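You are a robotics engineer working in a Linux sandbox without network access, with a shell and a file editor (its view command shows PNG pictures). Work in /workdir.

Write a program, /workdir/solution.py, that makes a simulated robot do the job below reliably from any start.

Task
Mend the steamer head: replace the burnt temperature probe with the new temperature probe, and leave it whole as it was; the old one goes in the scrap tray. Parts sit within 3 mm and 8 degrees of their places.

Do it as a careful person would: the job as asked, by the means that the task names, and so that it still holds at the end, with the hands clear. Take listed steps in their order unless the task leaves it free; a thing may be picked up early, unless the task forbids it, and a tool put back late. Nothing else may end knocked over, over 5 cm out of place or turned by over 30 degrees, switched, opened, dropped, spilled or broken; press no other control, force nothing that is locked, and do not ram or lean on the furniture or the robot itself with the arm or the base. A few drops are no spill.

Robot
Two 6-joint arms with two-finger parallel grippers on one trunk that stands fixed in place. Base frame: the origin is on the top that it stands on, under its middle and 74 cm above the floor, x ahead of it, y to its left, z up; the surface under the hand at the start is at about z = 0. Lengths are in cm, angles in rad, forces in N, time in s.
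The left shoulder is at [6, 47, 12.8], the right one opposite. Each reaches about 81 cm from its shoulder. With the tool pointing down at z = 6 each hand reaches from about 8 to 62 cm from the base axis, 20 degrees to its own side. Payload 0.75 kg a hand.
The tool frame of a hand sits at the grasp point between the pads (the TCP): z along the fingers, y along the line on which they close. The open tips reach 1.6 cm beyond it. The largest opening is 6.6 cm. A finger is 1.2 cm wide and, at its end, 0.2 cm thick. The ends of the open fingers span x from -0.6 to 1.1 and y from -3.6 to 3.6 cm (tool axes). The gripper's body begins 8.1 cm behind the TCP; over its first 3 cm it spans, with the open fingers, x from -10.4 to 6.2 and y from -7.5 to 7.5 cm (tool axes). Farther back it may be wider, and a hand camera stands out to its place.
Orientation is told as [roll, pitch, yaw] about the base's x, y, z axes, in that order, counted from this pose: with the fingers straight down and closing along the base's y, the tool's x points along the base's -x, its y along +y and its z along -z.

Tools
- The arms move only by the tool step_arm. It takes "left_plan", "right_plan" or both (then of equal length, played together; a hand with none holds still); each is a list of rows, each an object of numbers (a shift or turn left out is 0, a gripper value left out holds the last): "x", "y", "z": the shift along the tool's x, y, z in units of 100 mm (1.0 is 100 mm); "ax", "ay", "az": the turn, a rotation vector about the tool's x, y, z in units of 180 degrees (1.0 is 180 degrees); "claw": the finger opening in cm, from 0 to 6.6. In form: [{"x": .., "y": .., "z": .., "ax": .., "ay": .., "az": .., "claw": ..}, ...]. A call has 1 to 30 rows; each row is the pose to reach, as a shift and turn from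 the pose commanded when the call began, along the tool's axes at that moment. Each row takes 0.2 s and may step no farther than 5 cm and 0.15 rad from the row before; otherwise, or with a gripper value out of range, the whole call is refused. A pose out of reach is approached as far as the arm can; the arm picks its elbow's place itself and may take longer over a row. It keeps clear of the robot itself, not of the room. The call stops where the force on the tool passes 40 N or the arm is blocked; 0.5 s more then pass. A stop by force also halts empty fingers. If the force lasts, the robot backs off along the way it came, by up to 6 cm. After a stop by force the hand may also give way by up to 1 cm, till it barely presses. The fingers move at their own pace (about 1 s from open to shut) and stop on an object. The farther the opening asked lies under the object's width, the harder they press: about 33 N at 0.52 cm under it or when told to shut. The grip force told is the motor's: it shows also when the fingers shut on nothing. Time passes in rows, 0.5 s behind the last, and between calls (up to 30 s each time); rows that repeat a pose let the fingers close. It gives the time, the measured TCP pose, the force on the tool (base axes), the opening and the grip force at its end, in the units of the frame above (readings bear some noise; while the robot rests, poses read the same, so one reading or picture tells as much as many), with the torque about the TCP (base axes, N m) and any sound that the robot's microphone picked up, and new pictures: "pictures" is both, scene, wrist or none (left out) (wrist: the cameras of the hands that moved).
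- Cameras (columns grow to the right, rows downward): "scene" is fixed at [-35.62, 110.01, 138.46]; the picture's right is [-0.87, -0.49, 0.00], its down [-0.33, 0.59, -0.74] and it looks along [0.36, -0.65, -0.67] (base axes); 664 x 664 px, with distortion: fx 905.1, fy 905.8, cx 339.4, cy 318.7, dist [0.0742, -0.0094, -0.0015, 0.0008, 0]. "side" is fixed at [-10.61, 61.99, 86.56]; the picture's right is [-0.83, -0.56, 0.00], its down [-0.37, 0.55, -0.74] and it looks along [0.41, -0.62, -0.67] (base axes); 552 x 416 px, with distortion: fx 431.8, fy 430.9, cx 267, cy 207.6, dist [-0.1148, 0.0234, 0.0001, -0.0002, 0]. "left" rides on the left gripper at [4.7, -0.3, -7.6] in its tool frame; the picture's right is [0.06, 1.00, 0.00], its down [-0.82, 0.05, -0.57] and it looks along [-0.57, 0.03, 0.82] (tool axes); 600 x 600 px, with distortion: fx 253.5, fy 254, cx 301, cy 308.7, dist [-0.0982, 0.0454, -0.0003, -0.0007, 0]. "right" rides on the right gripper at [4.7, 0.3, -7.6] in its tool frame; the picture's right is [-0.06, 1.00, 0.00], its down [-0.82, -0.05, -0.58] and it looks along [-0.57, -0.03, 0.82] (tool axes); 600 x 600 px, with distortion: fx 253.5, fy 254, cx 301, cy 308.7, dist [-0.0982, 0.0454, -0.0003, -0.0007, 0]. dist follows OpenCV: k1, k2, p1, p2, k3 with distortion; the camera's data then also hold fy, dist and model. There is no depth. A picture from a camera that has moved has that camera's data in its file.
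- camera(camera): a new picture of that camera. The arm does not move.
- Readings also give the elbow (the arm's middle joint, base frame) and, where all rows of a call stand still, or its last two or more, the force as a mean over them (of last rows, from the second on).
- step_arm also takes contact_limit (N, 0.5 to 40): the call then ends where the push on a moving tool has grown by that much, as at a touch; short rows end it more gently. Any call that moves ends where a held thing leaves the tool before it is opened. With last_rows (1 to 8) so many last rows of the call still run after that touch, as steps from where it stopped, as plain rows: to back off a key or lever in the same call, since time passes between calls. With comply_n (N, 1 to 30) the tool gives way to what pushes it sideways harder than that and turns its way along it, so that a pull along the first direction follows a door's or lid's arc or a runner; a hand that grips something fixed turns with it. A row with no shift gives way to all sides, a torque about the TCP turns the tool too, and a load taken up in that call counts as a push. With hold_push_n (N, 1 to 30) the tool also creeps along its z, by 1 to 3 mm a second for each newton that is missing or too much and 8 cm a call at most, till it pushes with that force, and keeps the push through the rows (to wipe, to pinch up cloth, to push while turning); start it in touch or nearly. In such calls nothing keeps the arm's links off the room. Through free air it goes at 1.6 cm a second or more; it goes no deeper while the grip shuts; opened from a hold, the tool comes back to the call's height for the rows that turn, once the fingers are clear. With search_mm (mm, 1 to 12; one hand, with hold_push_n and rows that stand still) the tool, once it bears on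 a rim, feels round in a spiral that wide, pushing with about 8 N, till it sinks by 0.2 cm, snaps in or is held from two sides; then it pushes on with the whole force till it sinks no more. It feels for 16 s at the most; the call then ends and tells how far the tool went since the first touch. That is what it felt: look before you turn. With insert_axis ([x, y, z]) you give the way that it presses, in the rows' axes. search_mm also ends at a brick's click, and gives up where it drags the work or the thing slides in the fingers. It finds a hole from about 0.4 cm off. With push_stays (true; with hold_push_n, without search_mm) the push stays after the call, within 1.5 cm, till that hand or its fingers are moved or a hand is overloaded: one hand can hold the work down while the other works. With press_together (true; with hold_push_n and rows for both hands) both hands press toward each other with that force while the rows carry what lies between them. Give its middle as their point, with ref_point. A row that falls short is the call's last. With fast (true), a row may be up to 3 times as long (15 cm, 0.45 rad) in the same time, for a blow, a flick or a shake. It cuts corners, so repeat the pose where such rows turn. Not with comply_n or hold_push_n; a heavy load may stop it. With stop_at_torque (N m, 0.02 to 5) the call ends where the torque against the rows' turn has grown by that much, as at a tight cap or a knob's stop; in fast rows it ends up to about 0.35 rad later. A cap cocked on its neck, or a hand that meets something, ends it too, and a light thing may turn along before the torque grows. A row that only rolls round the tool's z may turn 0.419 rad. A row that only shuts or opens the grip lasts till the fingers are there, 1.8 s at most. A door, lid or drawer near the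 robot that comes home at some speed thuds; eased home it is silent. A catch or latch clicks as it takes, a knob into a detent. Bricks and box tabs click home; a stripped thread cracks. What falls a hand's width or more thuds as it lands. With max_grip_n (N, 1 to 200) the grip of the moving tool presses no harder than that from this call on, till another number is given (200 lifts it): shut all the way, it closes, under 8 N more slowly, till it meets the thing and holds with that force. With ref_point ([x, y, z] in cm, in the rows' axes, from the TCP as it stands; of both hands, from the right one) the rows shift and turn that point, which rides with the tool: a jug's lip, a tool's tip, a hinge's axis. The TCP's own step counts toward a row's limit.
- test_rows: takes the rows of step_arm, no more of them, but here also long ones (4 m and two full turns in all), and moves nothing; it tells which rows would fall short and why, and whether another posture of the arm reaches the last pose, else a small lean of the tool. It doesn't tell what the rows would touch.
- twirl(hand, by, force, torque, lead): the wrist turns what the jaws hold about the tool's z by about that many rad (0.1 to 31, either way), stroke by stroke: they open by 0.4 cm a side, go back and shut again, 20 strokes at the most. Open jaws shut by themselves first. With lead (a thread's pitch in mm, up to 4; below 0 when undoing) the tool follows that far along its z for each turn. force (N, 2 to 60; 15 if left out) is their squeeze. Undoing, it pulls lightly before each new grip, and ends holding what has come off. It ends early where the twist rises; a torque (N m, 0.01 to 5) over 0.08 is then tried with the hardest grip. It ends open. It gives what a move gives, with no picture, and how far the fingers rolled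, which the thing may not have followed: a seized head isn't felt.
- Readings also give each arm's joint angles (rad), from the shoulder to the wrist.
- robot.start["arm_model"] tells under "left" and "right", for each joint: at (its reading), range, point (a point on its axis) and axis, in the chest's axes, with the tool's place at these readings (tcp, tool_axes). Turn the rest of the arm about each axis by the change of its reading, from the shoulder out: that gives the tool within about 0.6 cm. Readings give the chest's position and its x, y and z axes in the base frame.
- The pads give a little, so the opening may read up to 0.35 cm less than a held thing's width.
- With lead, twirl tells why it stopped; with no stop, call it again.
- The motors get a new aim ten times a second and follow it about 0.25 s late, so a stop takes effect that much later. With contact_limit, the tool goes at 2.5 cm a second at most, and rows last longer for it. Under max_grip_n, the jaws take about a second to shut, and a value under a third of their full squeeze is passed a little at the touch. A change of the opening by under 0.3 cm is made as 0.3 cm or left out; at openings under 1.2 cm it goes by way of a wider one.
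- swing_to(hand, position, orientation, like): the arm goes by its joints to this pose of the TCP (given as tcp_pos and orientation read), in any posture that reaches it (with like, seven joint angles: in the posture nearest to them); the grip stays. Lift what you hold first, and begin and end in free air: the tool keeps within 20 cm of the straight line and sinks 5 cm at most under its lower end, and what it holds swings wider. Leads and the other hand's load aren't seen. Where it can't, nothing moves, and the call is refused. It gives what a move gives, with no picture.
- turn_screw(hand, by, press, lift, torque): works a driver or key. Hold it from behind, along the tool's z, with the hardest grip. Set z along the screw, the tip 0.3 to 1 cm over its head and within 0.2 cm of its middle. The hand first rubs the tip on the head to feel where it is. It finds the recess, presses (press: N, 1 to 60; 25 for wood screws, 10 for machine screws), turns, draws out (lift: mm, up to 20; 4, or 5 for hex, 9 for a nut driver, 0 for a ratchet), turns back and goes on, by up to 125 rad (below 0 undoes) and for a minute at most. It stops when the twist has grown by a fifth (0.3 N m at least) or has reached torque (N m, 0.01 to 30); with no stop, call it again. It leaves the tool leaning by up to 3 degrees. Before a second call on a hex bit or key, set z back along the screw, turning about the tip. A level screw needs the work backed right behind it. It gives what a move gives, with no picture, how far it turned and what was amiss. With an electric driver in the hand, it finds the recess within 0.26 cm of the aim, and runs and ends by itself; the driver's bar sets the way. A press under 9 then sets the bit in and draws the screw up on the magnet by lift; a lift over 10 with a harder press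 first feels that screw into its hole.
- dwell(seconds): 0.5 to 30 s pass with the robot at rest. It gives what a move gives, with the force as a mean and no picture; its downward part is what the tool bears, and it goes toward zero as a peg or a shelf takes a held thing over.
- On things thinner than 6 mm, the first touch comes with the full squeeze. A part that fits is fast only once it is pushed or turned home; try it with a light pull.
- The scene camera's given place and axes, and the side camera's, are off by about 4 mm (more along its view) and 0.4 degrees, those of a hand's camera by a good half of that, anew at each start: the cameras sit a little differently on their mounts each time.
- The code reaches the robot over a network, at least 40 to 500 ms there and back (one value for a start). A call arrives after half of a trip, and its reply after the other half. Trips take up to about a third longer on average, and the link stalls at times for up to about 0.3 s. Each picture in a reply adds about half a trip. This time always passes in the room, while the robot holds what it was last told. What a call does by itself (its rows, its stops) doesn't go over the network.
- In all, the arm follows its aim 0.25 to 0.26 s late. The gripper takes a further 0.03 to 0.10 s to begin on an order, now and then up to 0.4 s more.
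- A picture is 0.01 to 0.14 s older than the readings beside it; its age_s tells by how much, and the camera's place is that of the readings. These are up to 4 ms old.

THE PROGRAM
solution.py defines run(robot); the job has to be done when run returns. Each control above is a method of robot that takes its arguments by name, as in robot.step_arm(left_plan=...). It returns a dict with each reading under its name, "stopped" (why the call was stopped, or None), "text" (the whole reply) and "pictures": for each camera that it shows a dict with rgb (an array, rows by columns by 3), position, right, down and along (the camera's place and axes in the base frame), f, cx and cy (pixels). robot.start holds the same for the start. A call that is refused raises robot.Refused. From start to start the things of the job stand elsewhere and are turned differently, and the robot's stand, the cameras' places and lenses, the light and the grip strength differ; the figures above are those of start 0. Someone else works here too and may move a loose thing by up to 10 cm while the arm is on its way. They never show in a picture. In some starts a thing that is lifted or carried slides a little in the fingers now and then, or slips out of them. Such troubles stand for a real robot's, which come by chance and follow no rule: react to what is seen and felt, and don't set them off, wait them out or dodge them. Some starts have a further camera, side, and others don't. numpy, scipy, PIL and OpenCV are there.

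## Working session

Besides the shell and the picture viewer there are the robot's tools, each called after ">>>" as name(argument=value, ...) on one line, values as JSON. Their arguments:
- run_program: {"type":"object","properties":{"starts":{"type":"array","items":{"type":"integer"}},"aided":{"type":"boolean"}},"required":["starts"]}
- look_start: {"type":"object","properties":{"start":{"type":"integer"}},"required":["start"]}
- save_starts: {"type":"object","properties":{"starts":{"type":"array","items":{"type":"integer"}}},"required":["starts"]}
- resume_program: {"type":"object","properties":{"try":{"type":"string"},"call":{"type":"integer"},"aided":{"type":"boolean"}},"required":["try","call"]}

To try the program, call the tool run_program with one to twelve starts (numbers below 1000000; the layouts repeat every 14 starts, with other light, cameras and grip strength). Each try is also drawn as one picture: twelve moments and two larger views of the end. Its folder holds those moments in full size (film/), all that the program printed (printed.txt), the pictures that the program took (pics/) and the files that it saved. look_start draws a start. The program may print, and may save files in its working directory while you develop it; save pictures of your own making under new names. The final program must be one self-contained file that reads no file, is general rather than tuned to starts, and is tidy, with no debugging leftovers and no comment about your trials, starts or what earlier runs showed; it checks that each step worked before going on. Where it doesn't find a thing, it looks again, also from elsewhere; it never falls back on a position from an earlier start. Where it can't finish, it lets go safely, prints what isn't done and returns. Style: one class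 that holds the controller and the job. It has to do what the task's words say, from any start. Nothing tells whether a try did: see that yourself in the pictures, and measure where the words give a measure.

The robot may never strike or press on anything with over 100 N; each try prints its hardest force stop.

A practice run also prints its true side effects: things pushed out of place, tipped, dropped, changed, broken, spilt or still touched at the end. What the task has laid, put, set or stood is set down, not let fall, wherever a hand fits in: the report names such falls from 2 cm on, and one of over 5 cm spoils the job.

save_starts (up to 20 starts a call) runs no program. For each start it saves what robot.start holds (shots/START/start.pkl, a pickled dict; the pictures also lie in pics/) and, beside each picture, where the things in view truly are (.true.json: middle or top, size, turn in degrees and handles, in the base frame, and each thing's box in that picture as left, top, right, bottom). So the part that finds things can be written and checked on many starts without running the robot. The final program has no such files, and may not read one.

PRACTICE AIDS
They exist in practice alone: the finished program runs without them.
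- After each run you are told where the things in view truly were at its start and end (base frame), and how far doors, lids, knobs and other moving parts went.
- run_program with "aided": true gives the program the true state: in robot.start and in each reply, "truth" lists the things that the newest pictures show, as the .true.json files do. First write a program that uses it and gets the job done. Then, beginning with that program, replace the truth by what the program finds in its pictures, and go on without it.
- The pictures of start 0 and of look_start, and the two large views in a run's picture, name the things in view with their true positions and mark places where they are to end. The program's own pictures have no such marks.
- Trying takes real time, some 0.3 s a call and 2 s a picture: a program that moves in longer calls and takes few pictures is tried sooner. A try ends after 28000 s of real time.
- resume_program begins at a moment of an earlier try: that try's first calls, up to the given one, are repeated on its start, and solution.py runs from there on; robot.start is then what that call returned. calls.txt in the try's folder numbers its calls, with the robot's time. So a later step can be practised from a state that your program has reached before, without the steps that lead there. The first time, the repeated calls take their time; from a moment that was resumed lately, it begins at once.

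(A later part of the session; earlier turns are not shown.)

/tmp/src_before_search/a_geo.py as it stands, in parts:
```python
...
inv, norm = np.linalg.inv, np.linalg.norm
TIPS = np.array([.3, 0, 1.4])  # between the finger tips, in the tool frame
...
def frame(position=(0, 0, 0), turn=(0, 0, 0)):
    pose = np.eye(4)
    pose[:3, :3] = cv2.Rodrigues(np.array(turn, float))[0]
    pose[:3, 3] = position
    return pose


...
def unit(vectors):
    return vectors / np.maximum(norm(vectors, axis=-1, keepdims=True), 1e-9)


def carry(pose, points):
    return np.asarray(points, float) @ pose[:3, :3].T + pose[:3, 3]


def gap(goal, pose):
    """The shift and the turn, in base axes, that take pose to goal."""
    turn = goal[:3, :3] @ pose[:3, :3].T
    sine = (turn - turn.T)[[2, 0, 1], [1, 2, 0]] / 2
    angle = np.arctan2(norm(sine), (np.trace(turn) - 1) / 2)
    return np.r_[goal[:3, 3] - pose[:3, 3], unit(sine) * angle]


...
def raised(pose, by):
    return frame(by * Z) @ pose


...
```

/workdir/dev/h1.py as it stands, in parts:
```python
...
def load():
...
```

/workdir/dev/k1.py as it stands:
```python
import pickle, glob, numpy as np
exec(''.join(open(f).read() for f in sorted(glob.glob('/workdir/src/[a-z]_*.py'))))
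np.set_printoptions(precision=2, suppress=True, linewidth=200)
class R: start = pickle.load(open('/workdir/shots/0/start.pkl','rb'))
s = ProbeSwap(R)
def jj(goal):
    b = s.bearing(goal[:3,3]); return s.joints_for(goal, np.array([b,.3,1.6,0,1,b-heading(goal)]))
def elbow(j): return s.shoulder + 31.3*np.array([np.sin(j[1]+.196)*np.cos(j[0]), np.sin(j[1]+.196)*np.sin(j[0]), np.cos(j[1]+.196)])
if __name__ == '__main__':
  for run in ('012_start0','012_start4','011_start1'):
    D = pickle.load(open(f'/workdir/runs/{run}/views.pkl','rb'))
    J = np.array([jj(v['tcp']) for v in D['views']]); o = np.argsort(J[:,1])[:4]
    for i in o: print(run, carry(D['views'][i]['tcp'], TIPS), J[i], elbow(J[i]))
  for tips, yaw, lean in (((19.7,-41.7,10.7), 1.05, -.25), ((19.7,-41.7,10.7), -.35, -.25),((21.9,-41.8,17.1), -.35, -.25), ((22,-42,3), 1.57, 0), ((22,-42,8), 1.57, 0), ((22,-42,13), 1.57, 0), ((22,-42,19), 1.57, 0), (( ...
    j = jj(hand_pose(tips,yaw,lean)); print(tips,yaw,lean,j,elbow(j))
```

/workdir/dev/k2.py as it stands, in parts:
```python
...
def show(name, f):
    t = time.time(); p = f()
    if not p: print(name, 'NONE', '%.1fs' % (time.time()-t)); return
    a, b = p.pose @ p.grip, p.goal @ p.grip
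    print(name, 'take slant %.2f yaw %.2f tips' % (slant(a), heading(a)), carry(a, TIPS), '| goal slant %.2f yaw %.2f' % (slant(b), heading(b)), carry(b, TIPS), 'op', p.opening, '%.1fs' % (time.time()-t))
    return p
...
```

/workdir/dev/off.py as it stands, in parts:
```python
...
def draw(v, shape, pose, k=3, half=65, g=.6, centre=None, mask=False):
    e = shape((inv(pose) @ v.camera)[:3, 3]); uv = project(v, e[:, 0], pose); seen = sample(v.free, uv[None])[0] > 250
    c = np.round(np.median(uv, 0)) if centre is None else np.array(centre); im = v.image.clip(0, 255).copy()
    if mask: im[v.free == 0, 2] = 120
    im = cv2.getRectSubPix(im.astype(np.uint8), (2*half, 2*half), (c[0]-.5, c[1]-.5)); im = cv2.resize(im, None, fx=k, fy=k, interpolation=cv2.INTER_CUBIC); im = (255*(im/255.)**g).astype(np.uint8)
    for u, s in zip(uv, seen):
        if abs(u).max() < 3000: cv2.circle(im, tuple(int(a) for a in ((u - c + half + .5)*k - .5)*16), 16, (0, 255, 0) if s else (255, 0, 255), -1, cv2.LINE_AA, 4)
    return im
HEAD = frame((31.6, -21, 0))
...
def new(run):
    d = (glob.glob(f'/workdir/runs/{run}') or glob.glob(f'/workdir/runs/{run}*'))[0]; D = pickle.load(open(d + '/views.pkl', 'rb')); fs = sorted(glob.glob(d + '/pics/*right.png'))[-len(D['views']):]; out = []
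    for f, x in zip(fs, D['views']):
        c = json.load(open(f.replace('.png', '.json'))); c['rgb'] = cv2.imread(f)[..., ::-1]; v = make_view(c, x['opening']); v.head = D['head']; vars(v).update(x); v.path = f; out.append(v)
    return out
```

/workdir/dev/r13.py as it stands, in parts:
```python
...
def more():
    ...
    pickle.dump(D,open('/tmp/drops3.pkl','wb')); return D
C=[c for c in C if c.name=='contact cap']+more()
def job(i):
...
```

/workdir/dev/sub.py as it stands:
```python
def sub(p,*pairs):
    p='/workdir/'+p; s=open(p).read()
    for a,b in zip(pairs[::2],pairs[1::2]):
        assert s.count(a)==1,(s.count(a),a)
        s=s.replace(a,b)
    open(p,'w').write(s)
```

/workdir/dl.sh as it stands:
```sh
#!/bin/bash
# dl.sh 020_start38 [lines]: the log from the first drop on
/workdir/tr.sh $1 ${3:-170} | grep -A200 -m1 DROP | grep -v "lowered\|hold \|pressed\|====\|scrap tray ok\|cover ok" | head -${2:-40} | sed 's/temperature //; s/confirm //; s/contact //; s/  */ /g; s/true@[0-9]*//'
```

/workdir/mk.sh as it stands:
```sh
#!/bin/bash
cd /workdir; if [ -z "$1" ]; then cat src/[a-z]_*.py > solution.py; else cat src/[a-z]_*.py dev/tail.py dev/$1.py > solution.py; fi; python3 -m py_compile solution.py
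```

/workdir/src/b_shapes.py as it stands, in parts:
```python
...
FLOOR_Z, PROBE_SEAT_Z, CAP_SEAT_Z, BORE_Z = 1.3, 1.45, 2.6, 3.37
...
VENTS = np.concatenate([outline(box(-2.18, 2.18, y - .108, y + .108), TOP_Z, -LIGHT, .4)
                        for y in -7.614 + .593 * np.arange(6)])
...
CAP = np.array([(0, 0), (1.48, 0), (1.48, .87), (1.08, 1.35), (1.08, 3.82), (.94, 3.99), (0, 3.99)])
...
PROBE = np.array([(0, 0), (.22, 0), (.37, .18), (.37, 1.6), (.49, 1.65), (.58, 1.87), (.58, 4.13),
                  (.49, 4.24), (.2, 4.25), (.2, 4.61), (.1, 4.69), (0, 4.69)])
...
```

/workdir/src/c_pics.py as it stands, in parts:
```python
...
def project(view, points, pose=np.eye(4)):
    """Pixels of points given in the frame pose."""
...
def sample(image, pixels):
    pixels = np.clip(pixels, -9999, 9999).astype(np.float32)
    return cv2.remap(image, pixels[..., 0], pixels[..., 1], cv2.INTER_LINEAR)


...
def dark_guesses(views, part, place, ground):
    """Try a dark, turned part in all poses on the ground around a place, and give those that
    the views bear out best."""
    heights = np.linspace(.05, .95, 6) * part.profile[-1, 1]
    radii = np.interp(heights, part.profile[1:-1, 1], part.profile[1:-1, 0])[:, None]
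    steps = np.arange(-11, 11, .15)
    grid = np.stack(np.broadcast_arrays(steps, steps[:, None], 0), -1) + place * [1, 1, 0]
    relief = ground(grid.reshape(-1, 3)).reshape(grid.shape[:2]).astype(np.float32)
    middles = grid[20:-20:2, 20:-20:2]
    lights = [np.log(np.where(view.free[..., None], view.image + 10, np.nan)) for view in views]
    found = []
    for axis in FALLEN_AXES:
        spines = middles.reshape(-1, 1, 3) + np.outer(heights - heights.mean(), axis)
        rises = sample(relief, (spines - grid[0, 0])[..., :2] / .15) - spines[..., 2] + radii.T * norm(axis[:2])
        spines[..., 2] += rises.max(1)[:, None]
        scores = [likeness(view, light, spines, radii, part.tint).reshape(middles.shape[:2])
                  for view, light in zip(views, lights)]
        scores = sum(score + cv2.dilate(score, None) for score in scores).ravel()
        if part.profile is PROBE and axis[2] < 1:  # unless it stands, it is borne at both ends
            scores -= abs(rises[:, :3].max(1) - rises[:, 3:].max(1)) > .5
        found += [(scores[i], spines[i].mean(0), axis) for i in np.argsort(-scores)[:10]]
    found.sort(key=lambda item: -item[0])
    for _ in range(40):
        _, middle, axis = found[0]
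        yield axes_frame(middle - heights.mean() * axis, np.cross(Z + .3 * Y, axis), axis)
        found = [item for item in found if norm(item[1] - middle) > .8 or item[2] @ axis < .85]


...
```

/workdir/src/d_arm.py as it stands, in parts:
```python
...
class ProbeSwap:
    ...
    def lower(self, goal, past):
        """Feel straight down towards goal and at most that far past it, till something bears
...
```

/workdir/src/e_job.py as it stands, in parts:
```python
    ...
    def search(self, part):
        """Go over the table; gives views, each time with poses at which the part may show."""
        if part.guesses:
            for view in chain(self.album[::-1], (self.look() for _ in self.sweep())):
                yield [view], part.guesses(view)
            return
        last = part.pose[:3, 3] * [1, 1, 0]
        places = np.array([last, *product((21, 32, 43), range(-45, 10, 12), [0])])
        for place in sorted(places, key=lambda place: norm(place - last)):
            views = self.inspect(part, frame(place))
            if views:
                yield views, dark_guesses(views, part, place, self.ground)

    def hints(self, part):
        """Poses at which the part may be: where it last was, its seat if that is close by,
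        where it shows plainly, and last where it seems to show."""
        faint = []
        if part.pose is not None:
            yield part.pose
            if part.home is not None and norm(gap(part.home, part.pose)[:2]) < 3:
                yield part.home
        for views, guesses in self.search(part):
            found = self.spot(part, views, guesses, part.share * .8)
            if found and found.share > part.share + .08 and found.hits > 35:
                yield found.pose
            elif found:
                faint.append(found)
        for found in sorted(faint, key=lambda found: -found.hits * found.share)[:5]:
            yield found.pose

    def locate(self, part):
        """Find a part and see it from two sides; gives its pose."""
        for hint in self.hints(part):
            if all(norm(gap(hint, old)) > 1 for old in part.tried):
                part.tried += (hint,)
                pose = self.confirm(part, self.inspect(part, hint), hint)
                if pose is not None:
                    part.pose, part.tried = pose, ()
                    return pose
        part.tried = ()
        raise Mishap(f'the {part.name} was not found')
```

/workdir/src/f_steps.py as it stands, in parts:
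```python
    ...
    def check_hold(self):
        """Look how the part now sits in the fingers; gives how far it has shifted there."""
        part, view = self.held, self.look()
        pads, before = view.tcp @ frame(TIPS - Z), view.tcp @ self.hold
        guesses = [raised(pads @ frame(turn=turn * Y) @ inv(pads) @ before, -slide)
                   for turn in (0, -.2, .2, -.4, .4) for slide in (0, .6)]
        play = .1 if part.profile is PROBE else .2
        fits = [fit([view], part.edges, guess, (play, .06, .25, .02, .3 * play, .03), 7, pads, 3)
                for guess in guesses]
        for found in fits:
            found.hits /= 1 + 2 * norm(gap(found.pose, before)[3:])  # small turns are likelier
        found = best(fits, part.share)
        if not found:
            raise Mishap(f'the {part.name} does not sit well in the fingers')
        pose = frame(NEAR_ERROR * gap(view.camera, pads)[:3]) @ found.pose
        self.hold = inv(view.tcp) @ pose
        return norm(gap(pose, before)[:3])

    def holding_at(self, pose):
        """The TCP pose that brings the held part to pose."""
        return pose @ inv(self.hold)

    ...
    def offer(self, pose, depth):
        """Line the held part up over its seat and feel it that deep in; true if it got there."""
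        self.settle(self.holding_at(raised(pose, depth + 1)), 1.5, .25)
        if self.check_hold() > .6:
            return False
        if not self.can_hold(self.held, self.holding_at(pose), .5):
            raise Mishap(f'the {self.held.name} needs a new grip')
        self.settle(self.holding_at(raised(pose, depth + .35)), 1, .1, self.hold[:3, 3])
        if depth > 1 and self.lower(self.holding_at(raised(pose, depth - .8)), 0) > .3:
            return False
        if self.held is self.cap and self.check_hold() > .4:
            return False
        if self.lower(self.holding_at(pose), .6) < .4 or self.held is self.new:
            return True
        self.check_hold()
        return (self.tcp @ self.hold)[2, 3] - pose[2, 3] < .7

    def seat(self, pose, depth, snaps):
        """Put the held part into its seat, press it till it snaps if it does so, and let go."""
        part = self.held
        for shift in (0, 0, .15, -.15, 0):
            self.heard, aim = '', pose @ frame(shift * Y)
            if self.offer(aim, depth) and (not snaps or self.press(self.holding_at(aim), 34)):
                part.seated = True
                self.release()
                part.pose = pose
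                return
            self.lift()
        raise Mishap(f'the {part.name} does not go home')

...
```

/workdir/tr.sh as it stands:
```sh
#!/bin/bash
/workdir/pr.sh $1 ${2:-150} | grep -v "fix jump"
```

```bash
cd /workdir/dev && cat > r14.py <<'EOF'
from off import *
import k1
s=k1.s
for run in ['020_start38','020_start39','020_start40','020_start41','020_start42','020_start44','017_start28','017_start31','017_start35','017_start36']:
    V=new(run); out=run
    for name,edges,z,prof in (('cap',cap_edges,CAP_SEAT_Z,CAP),('old',burnt_probe_edges,PROBE_SEAT_Z,PROBE)):
        log=open(f'/workdir/runs/{run}/log.txt').read().split('\n'); key='confirm contact cap ok' if name=='cap' else 'confirm burnt probe ok'
        L=[int(l.split()[0]) for l in log if key in l]
        if not L: continue
        for v in [v for v in V if v.n<=L[0]][-2:]:
            pose=raised(v.head,z); r=1.08 if name=='cap' else .59; hs=[1.8,2.4,3] if name=='cap' else [2.1,3.2,3.6,4]
            facing=r*unit(carry(inv(pose),v.camera[:3,3])*[1,1,0])
            c=sample(v.image,project(v,np.outer(hs,Z)+facing,pose)[None])[0]
            out+=' %s %s L%3.0f'%(name,np.median(-np.diff(np.log(c+10)),0),c.mean())
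    print(out)
V=new('020_start42'); ims=[]
for n,p in ((91,(31.9,-16.3,3.5)),(337,(31.7,-17.6,2.8)),(513,(31.8,-18,3.7))):
    for v in [v for v in V if v.n<=n][-2:]:
        q=carry(v.head@inv(HEAD),p); ims.append(draw(v,lambda e:VENTS[:1],frame((0,0,-99)),k=1.6,half=100,g=.8,centre=np.round(project(v,q))))
show(ims,3)
EOF
python3 r14.py
```

```text
020_start38 cap [0.13 0.13] L 21 cap [0.21 0.27] L 19 old [0.32 0.31] L 25 old [0.4  0.43] L 22
020_start39 cap [0.08 0.08] L 32 cap [0.11 0.22] L 28 old [0.26 0.3 ] L 31 old [0.33 0.43] L 35
020_start40 cap [0.16 0.21] L 19 cap [0.24 0.31] L 19 old [0.37 0.39] L 18 old [0.45 0.51] L 23
020_start41 cap [0.1  0.09] L 26 cap [0.17 0.24] L 25 old [0.31 0.28] L 22 old [0.4  0.41] L 26
020_start42 cap [0.07 0.11] L 22 cap [0.14 0.23] L 26 old [0.09 0.16] L161 old [0.91 0.09] L 89
020_start44 cap [0.18 0.16] L 18 cap [0.25 0.29] L 21 old [0.37 0.31] L 24 old [0.5  0.45] L 21
017_start28 cap [0.15 0.14] L 19 cap [0.19 0.31] L 18 old [0.34 0.34] L 23 old [0.4  0.43] L 24
017_start31 cap [0.11 0.14] L 22 cap [0.17 0.31] L 20 old [0.31 0.35] L 19 old [0.41 0.45] L 21
017_start35 cap [0.13 0.12] L 24 cap [0.19 0.26] L 22 old [0.34 0.29] L 25 old [0.41 0.41] L 25
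017_start36 cap [0.1  0.14] L 20 cap [0.18 0.27] L 19 old [0.29 0.31] L 22 old [0.42 0.45] L 23
```

View /tmp/m.png

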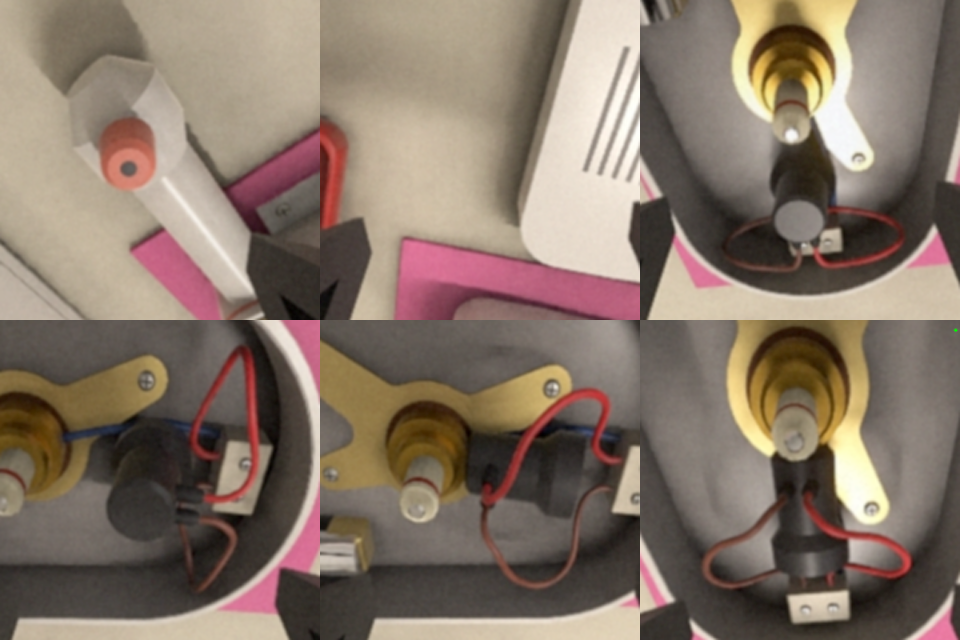

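```bash
cd /workdir && ls runs/020_start42/pics/*right.png | wc -l; ls runs/020_start42/pics/ | grep png | head -8; ls runs/020_start42/pics/ | grep png | tail -3; python3 -c "
import pickle; D=pickle.load(open('runs/020_start42/views.pkl','rb')); print(len(D['views']), [v['n'] for v in D['views']][:5], D['views'][-1]['n'])"; tail -3 runs/020_start42/calls.txt | cut -c1-150; tail -5 runs/020_start42/log.txt | cut -c1-150
```

```text
278
000_left.png
000_right.png
000_scene.png
000_side.png
003_right.png
006_right.png
008_right.png
009_right.png
993_right.png
995_right.png
999_right.png
277 [3, 5, 7, 8, 10] 946
950 2674.0 s step_arm
951 2675.2 s step_arm
952 2676.4 s step_arm
944 fix jump [ 0.58 -0.28  0.09] [-0.1 -0.  -0.3] bias [-0.4  0.6 -0.2 -1.4 -1.5 -4.4]
946 fix jump [-0.23  0.13 -0.  ] [0.  0.3 0.3] bias [-0.1  0.7 -0.2 -1.2 -1.3 -4.5]
946 confirm contact cap NO [0.2, 0.13] [ 27.96 -15.36   6.48] tilt 116 yaw -146 | true@946 [31.1, -7.1, 2.4] 153 91.0
946 MISHAP the contact cap was not found
952 end t 2676.4
```

```bash
cd /workdir/dev && python3 - <<'EOF'
from sub import sub
sub('dev/off.py', "fs = sorted(glob.glob(d + '/pics/*right.png'))[-len(D['views']):]", "fs = sorted(glob.glob(d + '/pics/*right.png'), key=lambda f: int(os.path.basename(f).split('_')[0]))[-len(D['views']):]")
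sub('src/c_pics.py', "    for _ in range(40):\n        _, middle, axis = found[0]", "    for _ in range(24):\n        _, middle, axis = found[0]")
sub('dev/r13.py', "C=[c for c in C if c.name=='contact cap']+more()", "C=([] if len(sys.argv)>1 else [c for c in C if c.name=='contact cap'])+[c for c in more() if len(sys.argv)<2 or c.run.startswith(sys.argv[1])]")
EOF
rm /tmp/drops3.pkl; time python3 r13.py 42; cd ..; ./tr.sh 020_start42 170 | sed -n '/^545/,$p' | sed 's/temperature //; s/confirm //; s/contact //; s/  */ /g' | head -14
```

```text
42_91    -1 |                  -                     X [5, 8, 12, 16]  21 j 0.29 e  6.1 t 88 2 14s
42_95    -1 |                  -                     X [1, 10]         25 j 0.35 e  3.5 t 49 2 13s
42_327   -1 | [0]             61 j 0.51 e  0.0 t 99 X [13, 15, 18, 20]  21 j 0.30 e  6.0 t 86 2 13s
42_333   -1 | [16]            74 j 0.56 e  0.1 t 97 X [12, 18, 19]    31 j 0.35 e  2.6 t  2 2 14s
42_337   -1 | [4]             75 j 0.57 e  0.1 t 97 X [3, 14, 16, 22]  23 j 0.30 e  4.3 t 71 2 14s
42_473   -1 |                  -                     X [17]            30 j 0.34 e  2.6 t  2 2 13s
42_477   -1 | [0]             34 j 0.39 e  0.1 t 91 X [4, 10, 11, 15]  23 j 0.31 e  4.9 t 71 2 14s
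42_509   -1 | [0, 17]         78 j 0.56 e  0.0 t 61 X [3, 9]          25 j 0.31 e  1.3 t  7 2 14s
42_513   -1 | [0, 5]          73 j 0.54 e  0.1 t 62 X [7, 12, 22]     23 j 0.33 e  1.1 t 15 2 15s
42_545   -1 |                  -                     X [0, 3, 5, 8]    18 j 0.28 e  4.0 t 25 2 12s
42_549   -1 | [6]             62 j 0.50 e  0.2 t  1 X [8, 9, 10, 11]  19 j 0.29 e  6.0 t 86 2 14s
545 cap NO [0.21, 0.2] [ 31.6 -17.66 3.78] tilt 22 yaw -90 | true@545 [32.1, -17.6, 3.3] 0 -95.0
645 cap NO [0.35, 0.34] [ 18.65 -29.09 1.5 ] tilt 59 yaw -10 | true@645 [32.1, -17.6, 3.3] 0 -95.0
651 cap NO [0.29, 0.34] [ 31.09 -31.03 0.51] tilt 96 yaw -81 | true@651 [32.1, -17.6, 3.3] 0 -95.0
657 cap NO [0.26, 0.29] [ 36.27 -39.85 2.72] tilt 13 yaw -149 | true@657 [32.1, -17.6, 3.3] 0 -95.0
663 cap NO [0.17, 0.13] [ 27.4 -20.41 5.01] tilt 70 yaw -250 | true@663 [32.1, -17.6, 3.3] 0 -95.0
669 cap NO [0.23, 0.22] [ 37.76 -17.68 2.12] tilt 92 yaw 24 | true@669 [32.1, -17.6, 3.3] 0 -95.0
669 MISHAP the cap was not found
677 cap ok [0.72, 0.65] [ 32.11 -17.69 3.3 ] tilt 1 yaw -95 | true@677 [32.1, -17.6, 3.3] 0 -95.0
682 taken cap 2.0 slant 0.01 yaw 1.45 [ 32.11 -17.69 3.29] tilt 1 yaw -95 | true@682 [32.1, -17.6, 3.3] 0 -96.0
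688 hold 0.17 change [ 0.12 -0. -0.12] [-0. -0.2 0.4] [ 31.67 -20.95 9.24] tilt 0 yaw -91 | true@688 [31.7, -20.9, 9.1] 1 -91.0
689 !! t 1810.6 thud stopped in row 3 (right hand): the held thing left the tool; the commanded pose is now the at [ 31.36 -20.97 9.17]
689 MISHAP a part slipped out of the fingers
696 cap NO [0.21, 0.17] [ 31.48 -20.58 5.37] tilt 0 yaw -89 | true@696 [31.1, -7.1, 2.4] 153 91.0
794 cap NO [0.35, 0.38] [30.91 -7.49 2.98] tilt 86 yaw -169 | true@794 [31.1, -7.1, 2.4] 153 91.0
real	1m47.737s
user	2m53.018s
sys	0m2.315s
```

```bash
cd /workdir/dev && python3 - <<'EOF'
from sub import sub
sub('src/e_job.py',
"""        for place in sorted(places, key=lambda place: norm(place - last)):
            views""",
"""        places = sorted(places, key=lambda place: norm(place - last))
        for place in places[:4] if part is self.cap else places:  # its wires keep the cap close by
            views""",
"""        \"\"\"Poses at which the part may be: where it last was, its seat if that is close by,
        where it shows plainly, and last where it seems to show.\"\"\"""",
"""        \"\"\"Poses at which the part may be: where it last was, its seat or resting place if
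        that is close by, where it shows plainly, and last where it seems to show.\"\"\"""",
"""            if part.home is not None and norm(gap(part.home, part.pose)[:2]) < 3:
                yield part.home
""",
"""            for pose in (part.home, part.rest):
                if pose is not None and norm(gap(pose, part.pose)[:2]) < 3:
                    yield pose
""",
"norm(gap(hint, old)) > 1 for", "norm(gap(hint, old)) > .3 for",
"""        guesses = [raised(pads @ frame""",
"""        if part is self.new and unit(gap(view.camera, pads)[:3]) @ before[:3, 2] > .96:
            return 0  # seen end on, it shows too little to go by
        guesses = [raised(pads @ frame""",
"""        if self.lower(self.holding_at(pose), .6) < .4 or self.held is self.new:
            return True
""",
"""        height = self.lower(self.holding_at(pose), .6)
        if height < .4 or self.held is self.new:
            return height < 1
""",
"""        for shift in (0, 0, .15, -.15, 0):
            self.heard, aim = '', pose @ frame(shift * Y)
""",
"""        for shift in (0 * Y, 0 * Y, Y, -Y, X, -X):
            self.heard, aim = '', pose @ frame(.15 * shift)
""")
EOF
cd .. && ./mk.sh x9
```

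```text
Traceback (most recent call last):
  File "<stdin>", line 2, in <module>
  File "/workdir/dev/sub.py", line 4, in sub
    assert s.count(a)==1,(s.count(a),a)
           ^^^^^^^^^^^^^
AssertionError: (0, '        guesses = [raised(pads @ frame')
```

>>> run_program(starts=[38,40,41,42,43,45], aided=true)

```text
start 38: the program ran to its end; ended at 4074 s after 1173 calls; force stops 0; side effects: none; picture: runs/021_start38/film.png
truly, at the start (base frame, cm): new temperature probe middle [37.4, 0.1, 2.4], turned 154.0 degrees; head cover middle [31.6, -20.7, 6.7], turned -90.0 degrees; head scrap top [23.3, -44.0, 0.4], turned -100.0 degrees; machine base middle [35.1, 45.0, 2.3], turned -90.0 degrees; wiring chart middle [63.5, 45.0, 13.3], turned -90.0 degrees; red lead middle [36.9, 24.5, 0.3]; red plug middle [28.0, 26.6, 0.7], turned 90.0 degrees; red plug middle [28.0, 22.4, 0.7], turned 90.0 degrees; scrap tray middle [23.3, -44.0, 1.1], turned -100.0 degrees; green plug middle [28.0, 18.1, 0.7], turned 90.0 degrees; green lead middle [36.9, 16.0, 0.3]; green plug middle [28.0, 13.9, 0.7], turned 90.0 degrees; steamer head leaflet middle [56.7, -14.5, 13.3], turned -82.0 degrees
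truly, at the end (base frame, cm): new temperature probe middle [31.6, -21.0, 3.8], turned 146.0 degrees; contact cap middle [32.4, -18.4, 3.8], turned -105.0 degrees; head cover middle [10.2, -16.5, 2.2], turned -87.0 degrees; burnt temperature probe middle [23.7, -43.7, 2.8], turned 89.0 degrees; head scrap top [23.4, -44.0, 0.4], turned -100.0 degrees; red probe wire middle [30.4, -15.8, 5.1]; brown probe wire middle [33.4, -17.3, 3.2]; machine base middle [35.1, 45.0, 2.3], turned -90.0 degrees; probe holder middle [22.8, 3.3, 1.2], turned -66.0 degrees; wiring chart middle [63.5, 45.0, 13.3], turned -90.0 degrees; scrap tray middle [23.4, -44.0, 1.1], turned -100.0 degrees; red lead middle [36.9, 24.5, 0.3]; red plug middle [28.0, 26.6, 0.7], turned 90.0 degrees; steamer head leaflet middle [56.7, -14.5, 13.3], turned -82.0 degrees; red plug middle [28.0, 22.4, 0.7], turned 90.0 degrees; green plug middle [28.0, 13.9, 0.7], turned 90.0 degrees
On the way to pull off the contact cap: a part slipped out of the fingers.
On the way to press on the contact cap: a part slipped out of the fingers.
On the way to press on the contact cap: the contact cap was not gripped.
On the way to press on the contact cap: the contact cap was not found.
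On the way to press on the contact cap: the contact cap was not found.
On the way to press on the contact cap: the contact cap was not found.
On the way to press on the contact cap: the contact cap was not found.
Not done: press on the contact cap; press on the cover

start 40: the program ran to its end; ended at 342 s after 164 calls; force stops 4, the hardest at 61 N; side effects: none; picture: runs/021_start40/film.png
truly, at the start (base frame, cm): new temperature probe middle [26.8, 8.5, 2.4], turned -172.0 degrees; head cover middle [31.6, -20.7, 6.7], turned -90.0 degrees; head scrap top [32.9, -46.4, 0.4], turned -50.0 degrees; machine base middle [35.1, 45.0, 2.3], turned -90.0 degrees; wiring chart middle [63.5, 45.0, 13.3], turned -90.0 degrees; red lead middle [36.9, 24.6, 0.3]; red plug middle [28.0, 26.6, 0.7], turned 90.0 degrees; red plug middle [28.0, 22.4, 0.7], turned 90.0 degrees; green plug middle [28.0, 18.1, 0.7], turned 90.0 degrees; green lead middle [36.9, 16.0, 0.3]; scrap tray middle [32.9, -46.4, 1.1], turned -50.0 degrees; green plug middle [28.0, 13.9, 0.7], turned 90.0 degrees
truly, at the end (base frame, cm): new temperature probe middle [26.8, 8.5, 2.4], turned -172.0 degrees; contact cap middle [31.9, -17.3, 3.8], turned -90.0 degrees; head cover middle [15.2, -18.6, 2.2], turned -90.0 degrees; burnt temperature probe middle [32.6, -38.3, 2.4], turned -89.0 degrees; head scrap top [32.9, -46.4, 0.4], turned -50.0 degrees; scrap tray middle [32.9, -46.4, 1.1], turned -50.0 degrees; machine base middle [35.1, 45.0, 2.3], turned -90.0 degrees; red probe wire middle [29.6, -15.0, 4.4]; brown probe wire middle [33.9, -14.9, 4.2]; wiring chart middle [63.5, 45.0, 13.3], turned -90.0 degrees; red lead middle [36.9, 24.6, 0.3]; red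 plug middle [28.0, 26.6, 0.7], turned 90.0 degrees; red plug middle [28.0, 22.4, 0.7], turned 90.0 degrees; green plug middle [28.0, 18.1, 0.7], turned 90.0 degrees; green lead middle [36.9, 16.0, 0.3]; steamer head leaflet middle [59.1, -9.3, 13.3], turned -85.0 degrees
On the way to put the burnt probe in the scrap tray: a part slipped out of the fingers.
On the way to put the burnt probe in the scrap tray: the hand met something on its way.
On the way to put the burnt probe in the scrap tray: the hand met something on its way.
On the way to put the burnt probe in the scrap tray: the hand met something on its way.
On the way to put the burnt probe in the scrap tray: the hand met something on its way.
Not done: put the burnt probe in the scrap tray; put in the new probe; press on the contact cap; press on the cover

start 41: the program ran to its end; ended at 483 s after 229 calls; force stops 4, the hardest at 56 N; side effects: none; picture: runs/021_start41/film.png
truly, at the start (base frame, cm): new temperature probe middle [35.2, 2.3, 2.4], turned 27.0 degrees; head cover middle [31.6, -20.7, 6.7], turned -90.0 degrees; head scrap top [22.4, -42.5, 0.4], turned -70.0 degrees; machine base middle [35.1, 45.0, 2.3], turned -90.0 degrees; scrap tray middle [22.4, -42.5, 1.1], turned -70.0 degrees; wiring chart middle [63.5, 45.0, 13.3], turned -90.0 degrees; red lead middle [36.9, 24.6, 0.3]; red plug middle [28.0, 26.6, 0.7], turned 90.0 degrees; red plug middle [28.0, 22.4, 0.7], turned 90.0 degrees; steamer head leaflet middle [56.4, -14.8, 13.3], turned -92.0 degrees; green plug middle [28.0, 18.1, 0.7], turned 90.0 degrees; green lead middle [36.9, 16.0, 0.3]
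truly, at the end (base frame, cm): new temperature probe middle [34.0, -17.7, 1.9], turned 154.0 degrees; contact cap middle [31.4, -17.1, 3.6], turned -83.0 degrees; head cover middle [10.1, -11.9, 2.2], turned -85.0 degrees; burnt temperature probe middle [22.6, -42.1, 2.8], turned -91.0 degrees; head scrap top [22.5, -42.5, 0.4], turned -70.0 degrees; brown probe wire middle [33.4, -14.3, 4.0]; red probe wire middle [29.3, -14.9, 3.9]; steamer head leaflet middle [56.4, -14.8, 13.3], turned -92.0 degrees; probe holder middle [29.6, 3.5, 1.2], turned -103.0 degrees; machine base middle [35.1, 45.0, 2.3], turned -90.0 degrees; wiring chart middle [63.5, 45.0, 13.3], turned -90.0 degrees; scrap tray middle [22.5, -42.5, 1.1], turned -70.0 degrees; green plug middle [28.0, 13.9, 0.7], turned 90.0 degrees; green lead middle [36.9, 16.0, 0.3]; red lead middle [36.9, 24.6, 0.3]; red plug middle [28.0, 26.6, 0.7], turned 90.0 degrees
On the way to put in the new probe: a part slipped out of the fingers.
On the way to put in the new probe: the hand met something on its way.
On the way to put in the new probe: the hand met something on its way.
On the way to put in the new probe: the hand met something on its way.
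On the way to put in the new probe: the hand met something on its way.
Not done: put in the new probe; press on the contact cap; press on the cover

start 42: the program ran to its end; ended at 1351 s after 525 calls; force stops 4, the hardest at 44 N; side effects: none; picture: runs/021_start42/film.png
truly, at the start (base frame, cm): new temperature probe middle [46.0, -1.9, 2.4], turned 42.0 degrees; head cover middle [31.6, -20.7, 6.7], turned -90.0 degrees; head scrap top [21.7, -42.0, 0.4], turned -96.0 degrees; machine base middle [35.1, 45.0, 2.3], turned -90.0 degrees; wiring chart middle [63.5, 45.0, 13.3], turned -90.0 degrees; red lead middle [36.9, 24.6, 0.3]; red plug middle [28.0, 26.6, 0.7], turned 90.0 degrees; red plug middle [28.0, 22.4, 0.7], turned 90.0 degrees; steamer head leaflet middle [54.9, -32.0, 13.3], turned -96.0 degrees; green plug middle [28.0, 18.1, 0.7], turned 90.0 degrees; green lead middle [36.9, 16.0, 0.3]; scrap tray middle [21.7, -42.0, 1.1], turned -96.0 degrees; green plug middle [28.0, 13.9, 0.7], turned 90.0 degrees
truly, at the end (base frame, cm): new temperature probe middle [31.6, -21.0, 3.8], turned 4.0 degrees; contact cap middle [33.6, -19.2, 2.8], turned 59.0 degrees; head cover middle [15.1, -18.6, 2.2], turned -90.0 degrees; burnt temperature probe middle [22.1, -41.7, 2.8], turned -66.0 degrees; head scrap top [21.9, -41.9, 0.4], turned -96.0 degrees; brown probe wire middle [34.2, -17.5, 3.9]; red probe wire middle [31.3, -18.1, 3.3]; machine base middle [35.1, 45.0, 2.3], turned -90.0 degrees; steamer head leaflet middle [57.2, -32.2, 13.3], turned -100.0 degrees; wiring chart middle [63.5, 45.0, 13.3], turned -90.0 degrees; probe holder middle [38.4, 1.8, 1.2], turned -105.0 degrees; scrap tray middle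 [21.9, -41.9, 1.1], turned -96.0 degrees; red lead middle [36.9, 24.6, 0.3]; red plug middle [28.0, 26.6, 0.7], turned 90.0 degrees; red plug middle [28.0, 22.4, 0.7], turned 90.0 degrees; green plug middle [28.0, 18.1, 0.7], turned 90.0 degrees
On the way to pull off the contact cap: a part slipped out of the fingers.
On the way to put in the new probe: a part slipped out of the fingers.
On the way to press on the contact cap: a part slipped out of the fingers.
On the way to press on the contact cap: the contact cap was not gripped.
On the way to press on the contact cap: the contact cap is not where it was.
On the way to press on the contact cap: the contact cap is not where it was.
On the way to press on the contact cap: the hand met something on its way.
On the way to press on the contact cap: the hand met something on its way.
On the way to press on the contact cap: the hand met something on its way.
On the way to press on the contact cap: the hand met something on its way.
Not done: press on the contact cap; press on the cover

start 43: the program ran to its end; ended at 674 s after 309 calls; force stops 0; side effects: none; picture: runs/021_start43/film.png
truly, at the start (base frame, cm): new temperature probe middle [34.8, -3.2, 2.4], turned -6.0 degrees; head cover middle [31.6, -20.7, 6.7], turned -90.0 degrees; head scrap top [28.1, -43.3, 0.4], turned -86.0 degrees; machine base middle [35.1, 45.0, 2.3], turned -90.0 degrees; wiring chart middle [63.5, 45.0, 13.3], turned -90.0 degrees; red lead middle [36.9, 24.6, 0.3]; red plug middle [28.0, 26.6, 0.7], turned 90.0 degrees; red plug middle [28.0, 22.4, 0.7], turned 90.0 degrees; green plug middle [28.0, 18.1, 0.7], turned 90.0 degrees; green lead middle [36.9, 16.0, 0.3]; scrap tray middle [28.1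, -43.3, 1.1], turned -86.0 degrees; green plug middle [28.0, 13.9, 0.7], turned 90.0 degrees; steamer head leaflet middle [59.1, -17.9, 13.3], turned -101.0 degrees
truly, at the end (base frame, cm): new temperature probe middle [31.6, -21.0, 3.8], turned -4.0 degrees; head cover middle [31.6, -20.7, 6.7], turned -90.0 degrees; burnt temperature probe middle [28.3, -43.1, 2.8], turned -79.0 degrees; head scrap top [28.1, -43.3, 0.4], turned -86.0 degrees; machine base middle [35.1, 45.0, 2.3], turned -90.0 degrees; wiring chart middle [63.5, 45.0, 13.3], turned -90.0 degrees; scrap tray middle [28.1, -43.3, 1.1], turned -86.0 degrees; steamer head leaflet middle [59.1, -17.9, 13.3], turned -101.0 degrees; probe holder middle [33.7, 4.0, 1.2], turned -89.0 degrees; red lead middle [36.9, 24.6, 0.3]; red plug middle [28.0, 26.6, 0.7], turned 90.0 degrees; red plug middle [28.0, 22.4, 0.7], turned 90.0 degrees; green plug middle [28.0, 18.1, 0.7], turned 90.0 degrees; green lead middle [36.9, 16.0, 0.3]; green plug middle [28.0, 13.9, 0.7], turned 90.0 degrees
On the way to take off the cover: a part slipped out of the fingers.
On the way to put the burnt probe in the scrap tray: a part slipped out of the fingers.
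On the way to press on the cover: a part slipped out of the fingers.
The head is mended.

start 45: the program ran to its end; ended at 530 s after 272 calls; force stops 0; side effects: none; picture: runs/021_start45/film.png
truly, at the start (base frame, cm): new temperature probe middle [25.8, 10.0, 2.4], turned -74.0 degrees; head cover middle [31.6, -20.7, 6.7], turned -90.0 degrees; head scrap top [23.5, -42.1, 0.4], turned -102.0 degrees; machine base middle [35.1, 45.0, 2.3], turned -90.0 degrees; scrap tray middle [23.5, -42.1, 1.1], turned -102.0 degrees; wiring chart middle [63.5, 45.0, 13.3], turned -90.0 degrees; steamer head leaflet middle [58.0, -32.4, 13.3], turned -88.0 degrees; red lead middle [36.9, 24.5, 0.3]; red plug middle [28.0, 26.6, 0.7], turned 90.0 degrees; red plug middle [28.0, 22.4, 0.7], turned 90.0 degrees; green plug middle [28.0, 18.1, 0.7], turned 90.0 degrees; green lead middle [36.9, 16.0, 0.3]
truly, at the end (base frame, cm): new temperature probe middle [25.0, -9.6, 1.0], turned -42.0 degrees; contact cap middle [31.7, -17.3, 3.8], turned -90.0 degrees; head cover middle [15.3, -18.5, 2.2], turned -90.0 degrees; burnt temperature probe middle [23.7, -42.1, 2.8], turned -95.0 degrees; head scrap top [23.6, -42.1, 0.4], turned -102.0 degrees; red probe wire middle [29.5, -15.0, 4.3]; brown probe wire middle [33.8, -15.0, 4.2]; probe holder middle [36.0, -0.5, 1.2], turned -124.0 degrees; machine base middle [35.1, 45.0, 2.3], turned -90.0 degrees; green plug middle [28.0, 13.9, 0.7], turned 90.0 degrees; wiring chart middle [63.5, 45.0, 13.3], turned -90.0 degrees; green plug middle [28.0, 18.1, 0.7], turned 90.0 degrees; green lead middle [36.9, 16.0, 0.3]; red plug middle [28.0, 22.4, 0.7], turned 90.0 degrees; scrap tray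 middle [23.6, -42.1, 1.1], turned -102.0 degrees; red lead middle [36.9, 24.5, 0.3]
On the way to take off the cover: a part slipped out of the fingers.
On the way to put the burnt probe in the scrap tray: a part slipped out of the fingers.
On the way to put in the new probe: a part slipped out of the fingers.
On the way to put in the new probe: the new probe is not where it was.
On the way to put in the new probe: the new probe is not where it was.
On the way to put in the new probe: the new probe is not where it was.
On the way to put in the new probe: the new probe is not where it was.
Not done: put in the new probe; press on the contact cap; press on the cover
```

```bash
cd /workdir/dev && cat sub.py && python3 - <<'EOF'
from sub import sub
sub('src/e_job.py',
"""        for place in sorted(places, key=lambda place: norm(place - last)):
            views""",
"""        places = sorted(places, key=lambda place: norm(place - last))
        for place in places[:4] if part is self.cap else places:  # its wires keep the cap close by
            views""",
"""        \"\"\"Poses at which the part may be: where it last was, its seat if that is close by,
        where it shows plainly, and last where it seems to show.\"\"\"""",
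"""        \"\"\"Poses at which the part may be: where it last was, its seat or resting place if
        that is close by, where it shows plainly, and last where it seems to show.\"\"\"""",
"""            if part.home is not None and norm(gap(part.home, part.pose)[:2]) < 3:
                yield part.home
""",
"""            for pose in (part.home, part.rest):
                if pose is not None and norm(gap(pose, part.pose)[:2]) < 3:
                    yield pose
""",
"norm(gap(hint, old)) > 1 for", "norm(gap(hint, old)) > .3 for")
EOF
grep -n "guesses = \[raised" ../src/*.py; grep -n "places\[:4\]\|> .3 for old" ../src/*.py
```

```text
def sub(p,*pairs):
    p='/workdir/'+p; s=open(p).read()
    for a,b in zip(pairs[::2],pairs[1::2]):
        assert s.count(a)==1,(s.count(a),a)
        s=s.replace(a,b)
    open(p,'w').write(s)
../src/f_steps.py:77:        guesses = [raised(pads @ frame(turn=turn * Y) @ inv(pads) @ before, -slide)
../src/e_job.py:111:        for place in places[:4] if part is self.cap else places:  # its wires keep the cap close by
../src/e_job.py:137:            if all(norm(gap(hint, old)) > .3 for old in part.tried):
```

```bash
cd /workdir; for r in 021_start40 021_start41 021_start45; do echo == $r; ./dl.sh $r 16 200; done
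```

```text
== 021_start40
 84 DROP burnt probe [ 32.72 -38.39 8.7 ] tilt 1 
 86 MISHAP a part slipped out of the fingers
 98 burnt probe NO [0.34, 0.16] [ 32.65 -40.28 4.55] tilt 0 yaw -89 |  [32.6, -38.3, 2.4] 0 -89.0
106 burnt probe ok [0.64, 0.64] [ 32.86 -38.35 2.05] tilt 1 yaw -89 |  [32.6, -38.3, 2.4] 0 -89.0
110 !! t 228.0 None stopped in row 4 (right hand): the force on the tool passed its limit at 48 N (the reading at [ 32.68 -38.33 4.68]
110 MISHAP the hand met something on its way
122 burnt probe ok [0.64, 0.64] [ 32.85 -38.34 2.15] tilt 0 yaw -95 |  [32.6, -38.3, 2.4] 0 -89.0
126 !! t 263.3 None stopped in row 5 (right hand): the force on the tool passed its limit at 52 N (the reading at [ 32.71 -38.09 4.45]
126 MISHAP the hand met something on its way
138 burnt probe ok [0.63, 0.65] [ 32.87 -38.36 2.11] tilt 0 yaw -92 |  [32.6, -38.3, 2.4] 0 -89.0
142 !! t 298.6 None stopped in row 4 (right hand): the force on the tool passed its limit at 61 N (the reading at [ 32.56 -38.3 4.53]
142 MISHAP the hand met something on its way
154 burnt probe ok [0.62, 0.63] [ 32.85 -38.34 2.12] tilt 1 yaw -93 |  [32.6, -38.3, 2.4] 0 -89.0
158 !! t 333.8 None stopped in row 4 (right hand): the force on the tool passed its limit at 58 N (the reading at [ 32.7 -38.31 4.72]
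158 MISHAP the hand met something on its way
164 end t 342.3
== 021_start41
125 DROP new probe [ 32.11 -17.2 8.84] tilt 0 
126 !! t 260.6 thud None at [ 31.77 -19.03 9.65]
127 MISHAP a part slipped out of the fingers
134 new probe NO [0.21, 0.2] [ 31.88 -19.19 3.65] tilt 0 yaw -90 |  [34.0, -17.7, 1.9] 90 154.0
138 new probe NO [0.25, 0.27] [ 31.6 -21. 3.8] tilt 0 yaw -90 |  [34.0, -17.7, 1.9] 90 154.0
144 new probe ok [0.62, 0.75] [ 34.04 -17.63 1.83] tilt 90 yaw -27 |  [34.0, -17.7, 1.9] 90 154.0
150 head cover NO [0.04, 0.06] [ 15.14 -18.71 2.29] tilt 0 yaw -90 |  [10.1, -11.9, 2.2] 0 -85.0
162 !! t 346.7 None stopped in row 4 (right hand): the force on the tool passed its limit at 56 N (the reading at [ 34.74 -16.26 4.37]
162 MISHAP the hand met something on its way
169 new probe ok [0.6, 0.79] [ 34.03 -17.62 1.83] tilt 90 yaw -117 |  [34.0, -17.7, 1.9] 90 154.0
181 !! t 386.3 None stopped in row 4 (right hand): the force on the tool passed its limit at 56 N (the reading at [ 34.67 -16.2 4.29]
181 MISHAP the hand met something on its way
188 new probe ok [0.61, 0.79] [ 34.03 -17.63 1.85] tilt 90 yaw 63 |  [34.0, -17.7, 1.9] 90 154.0
202 !! t 429.2 None stopped in row 4 (right hand): the force on the tool passed its limit at 46 N (the reading at [ 34.7 -16.11 3.27]
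202 MISHAP the hand met something on its way
209 new probe ok [0.66, 0.79] [ 34.03 -17.63 1.85] tilt 91 yaw 63 |  [34.0, -17.7, 1.9] 90 154.0
== 021_start45
118 DROP burnt probe [ 28.62 -28.77 8.15] tilt 0 
120 MISHAP a part slipped out of the fingers
132 burnt probe NO [0.23, 0.13] [ 27.89 -30.76 2.65] tilt 0 yaw -90 |  [28.8, -28.8, 3.7] 0 -94.0
140 burnt probe ok [0.62, 0.64] [ 28.86 -28.66 3.63] tilt 1 yaw -90 |  [28.8, -28.8, 3.7] 0 -94.0
146 taken burnt probe 1.04 slant 0.01 yaw 1.54 [ 28.86 -28.7 3.63] tilt 0 yaw -92 |  [29.0, -28.8, 3.7] 1 -95.0
170 new probe ok [0.75, 0.75] [25.37 10.35 1.64] tilt 0 yaw -90 |  [25.8, 10.0, 2.4] 0 -74.0
182 taken new probe 1.07 slant 0.29 yaw 1.64 [25.34 10.26 1.73] tilt 0 yaw -86 |  [25.8, 10.1, 2.4] 0 -74.0
186 DROP new probe [29.31 -9.93 8.79] tilt 0 yaw
188 MISHAP a part slipped out of the fingers
195 new probe NO [0.24, 0.2] [ 29.63 -11.9 7.26] tilt 0 yaw -90 |  [25.0, -9.6, 1.0] 90 -42.0
200 new probe ok [0.55, 0.65] [24.94 -9.47 0.34] tilt 103 yaw -45 |  [25.0, -9.6, 1.0] 90 -42.0
212 MISHAP the new probe is not where it was
219 new probe ok [0.53, 0.67] [24.96 -9.49 0.38] tilt 104 yaw 46 |  [25.0, -9.6, 1.0] 90 -42.0
230 MISHAP the new probe is not where it was
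237 new probe ok [0.48, 0.69] [24.95 -9.52 0.43] tilt 102 yaw 46 |  [25.0, -9.6, 1.0] 90 -42.0
248 MISHAP the new probe is not where it was
```

```bash
cd /workdir/dev && python3 - <<'EOF'
from sub import sub
sub('src/f_steps.py',
"""        guesses = [raised(pads @ frame""",
"""        if part is self.new and unit(gap(view.camera, pads)[:3]) @ before[:3, 2] > .96:
            return 0  # seen end on, it shows too little to go by
        guesses = [raised(pads @ frame""",
"""        if self.lower(self.holding_at(pose), .6) < .4 or self.held is self.new:
            return True
""",
"""        height = self.lower(self.holding_at(pose), .6)
        if height < .4 or self.held is self.new:
            return height < 1
""",
"""        for shift in (0, 0, .15, -.15, 0):
            self.heard, aim = '', pose @ frame(shift * Y)
""",
"""        for shift in (0 * Y, 0 * Y, Y, -Y, X, -X):
            self.heard, aim = '', pose @ frame(.15 * shift)
""")
from off import *
V=new('021_start40'); print([(v.n,v.opening,carry(v.tcp,TIPS)) for v in V if 100<v.n<130])
EOF
sed -n 105,114p ../runs/021_start40/calls.txt | cut -c1-200; sed -n '/^106/,/^126/p' ../runs/021_start40/log.txt | cut -c1-260; ls ../runs/021_start40/film
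```

```text
[(102, 6.59, array([ 32.68, -40.41,   9.05])), (104, 6.59, array([ 33.07, -38.51,   8.99])), (106, 6.59, array([ 32.88, -38.5 ,   9.01])), (109, 3.11, array([ 32.95, -38.68,   4.99])), (115, 6.55, array([ 33.22, -46.98,  14.12])), (117, 6.55, array([ 33.03, -46.8 ,  13.74])), (120, 6.55, array([ 33.05, -38.58,   9.01])), (122, 6.55, array([ 33.04, -38.55,   9.06])), (125, 3.07, array([ 33.06, -38.64,   5.18]))]
105 219.5 s step_arm
106 220.4 s step_arm
107 224.0 s step_arm
108 225.3 s step_arm
109 226.2 s step_arm
110 228.0 s step_arm
111 229.1 s step_arm
112 230.4 s step_arm
113 232.7 s step_arm
114 238.3 s step_arm
106 confirm burnt probe ok [0.64, 0.64] [ 32.86 -38.35   2.05] tilt 1 yaw -89 | true@106 [32.6, -38.3, 2.4] 0 -89.0
110 !! t 228.0 None stopped in row 4 (right hand): the force on the tool passed its limit at 48 N (the reading at [ 32.68 -38.33   4.68]
110 MISHAP the hand met something on its way
117 confirm scrap tray ok [0.89, 0.86] [ 33.08 -46.56   0.97] tilt 0 yaw 40 | true@117 [32.9, -46.4, 1.1] 0 -50.0
122 confirm burnt probe ok [0.64, 0.64] [ 32.85 -38.34   2.15] tilt 0 yaw -95 | true@122 [32.6, -38.3, 2.4] 0 -89.0
126 !! t 263.3 None stopped in row 5 (right hand): the force on the tool passed its limit at 52 N (the reading at [ 32.71 -38.09   4.45]
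00_0s.png
01_17s.png
02_42s.png
03_59s.png
04_77s.png
05_100s.png
06_127s.png
07_160s.png
08_194s.png
09_238s.png
10_299s.png
11_342s.png
```

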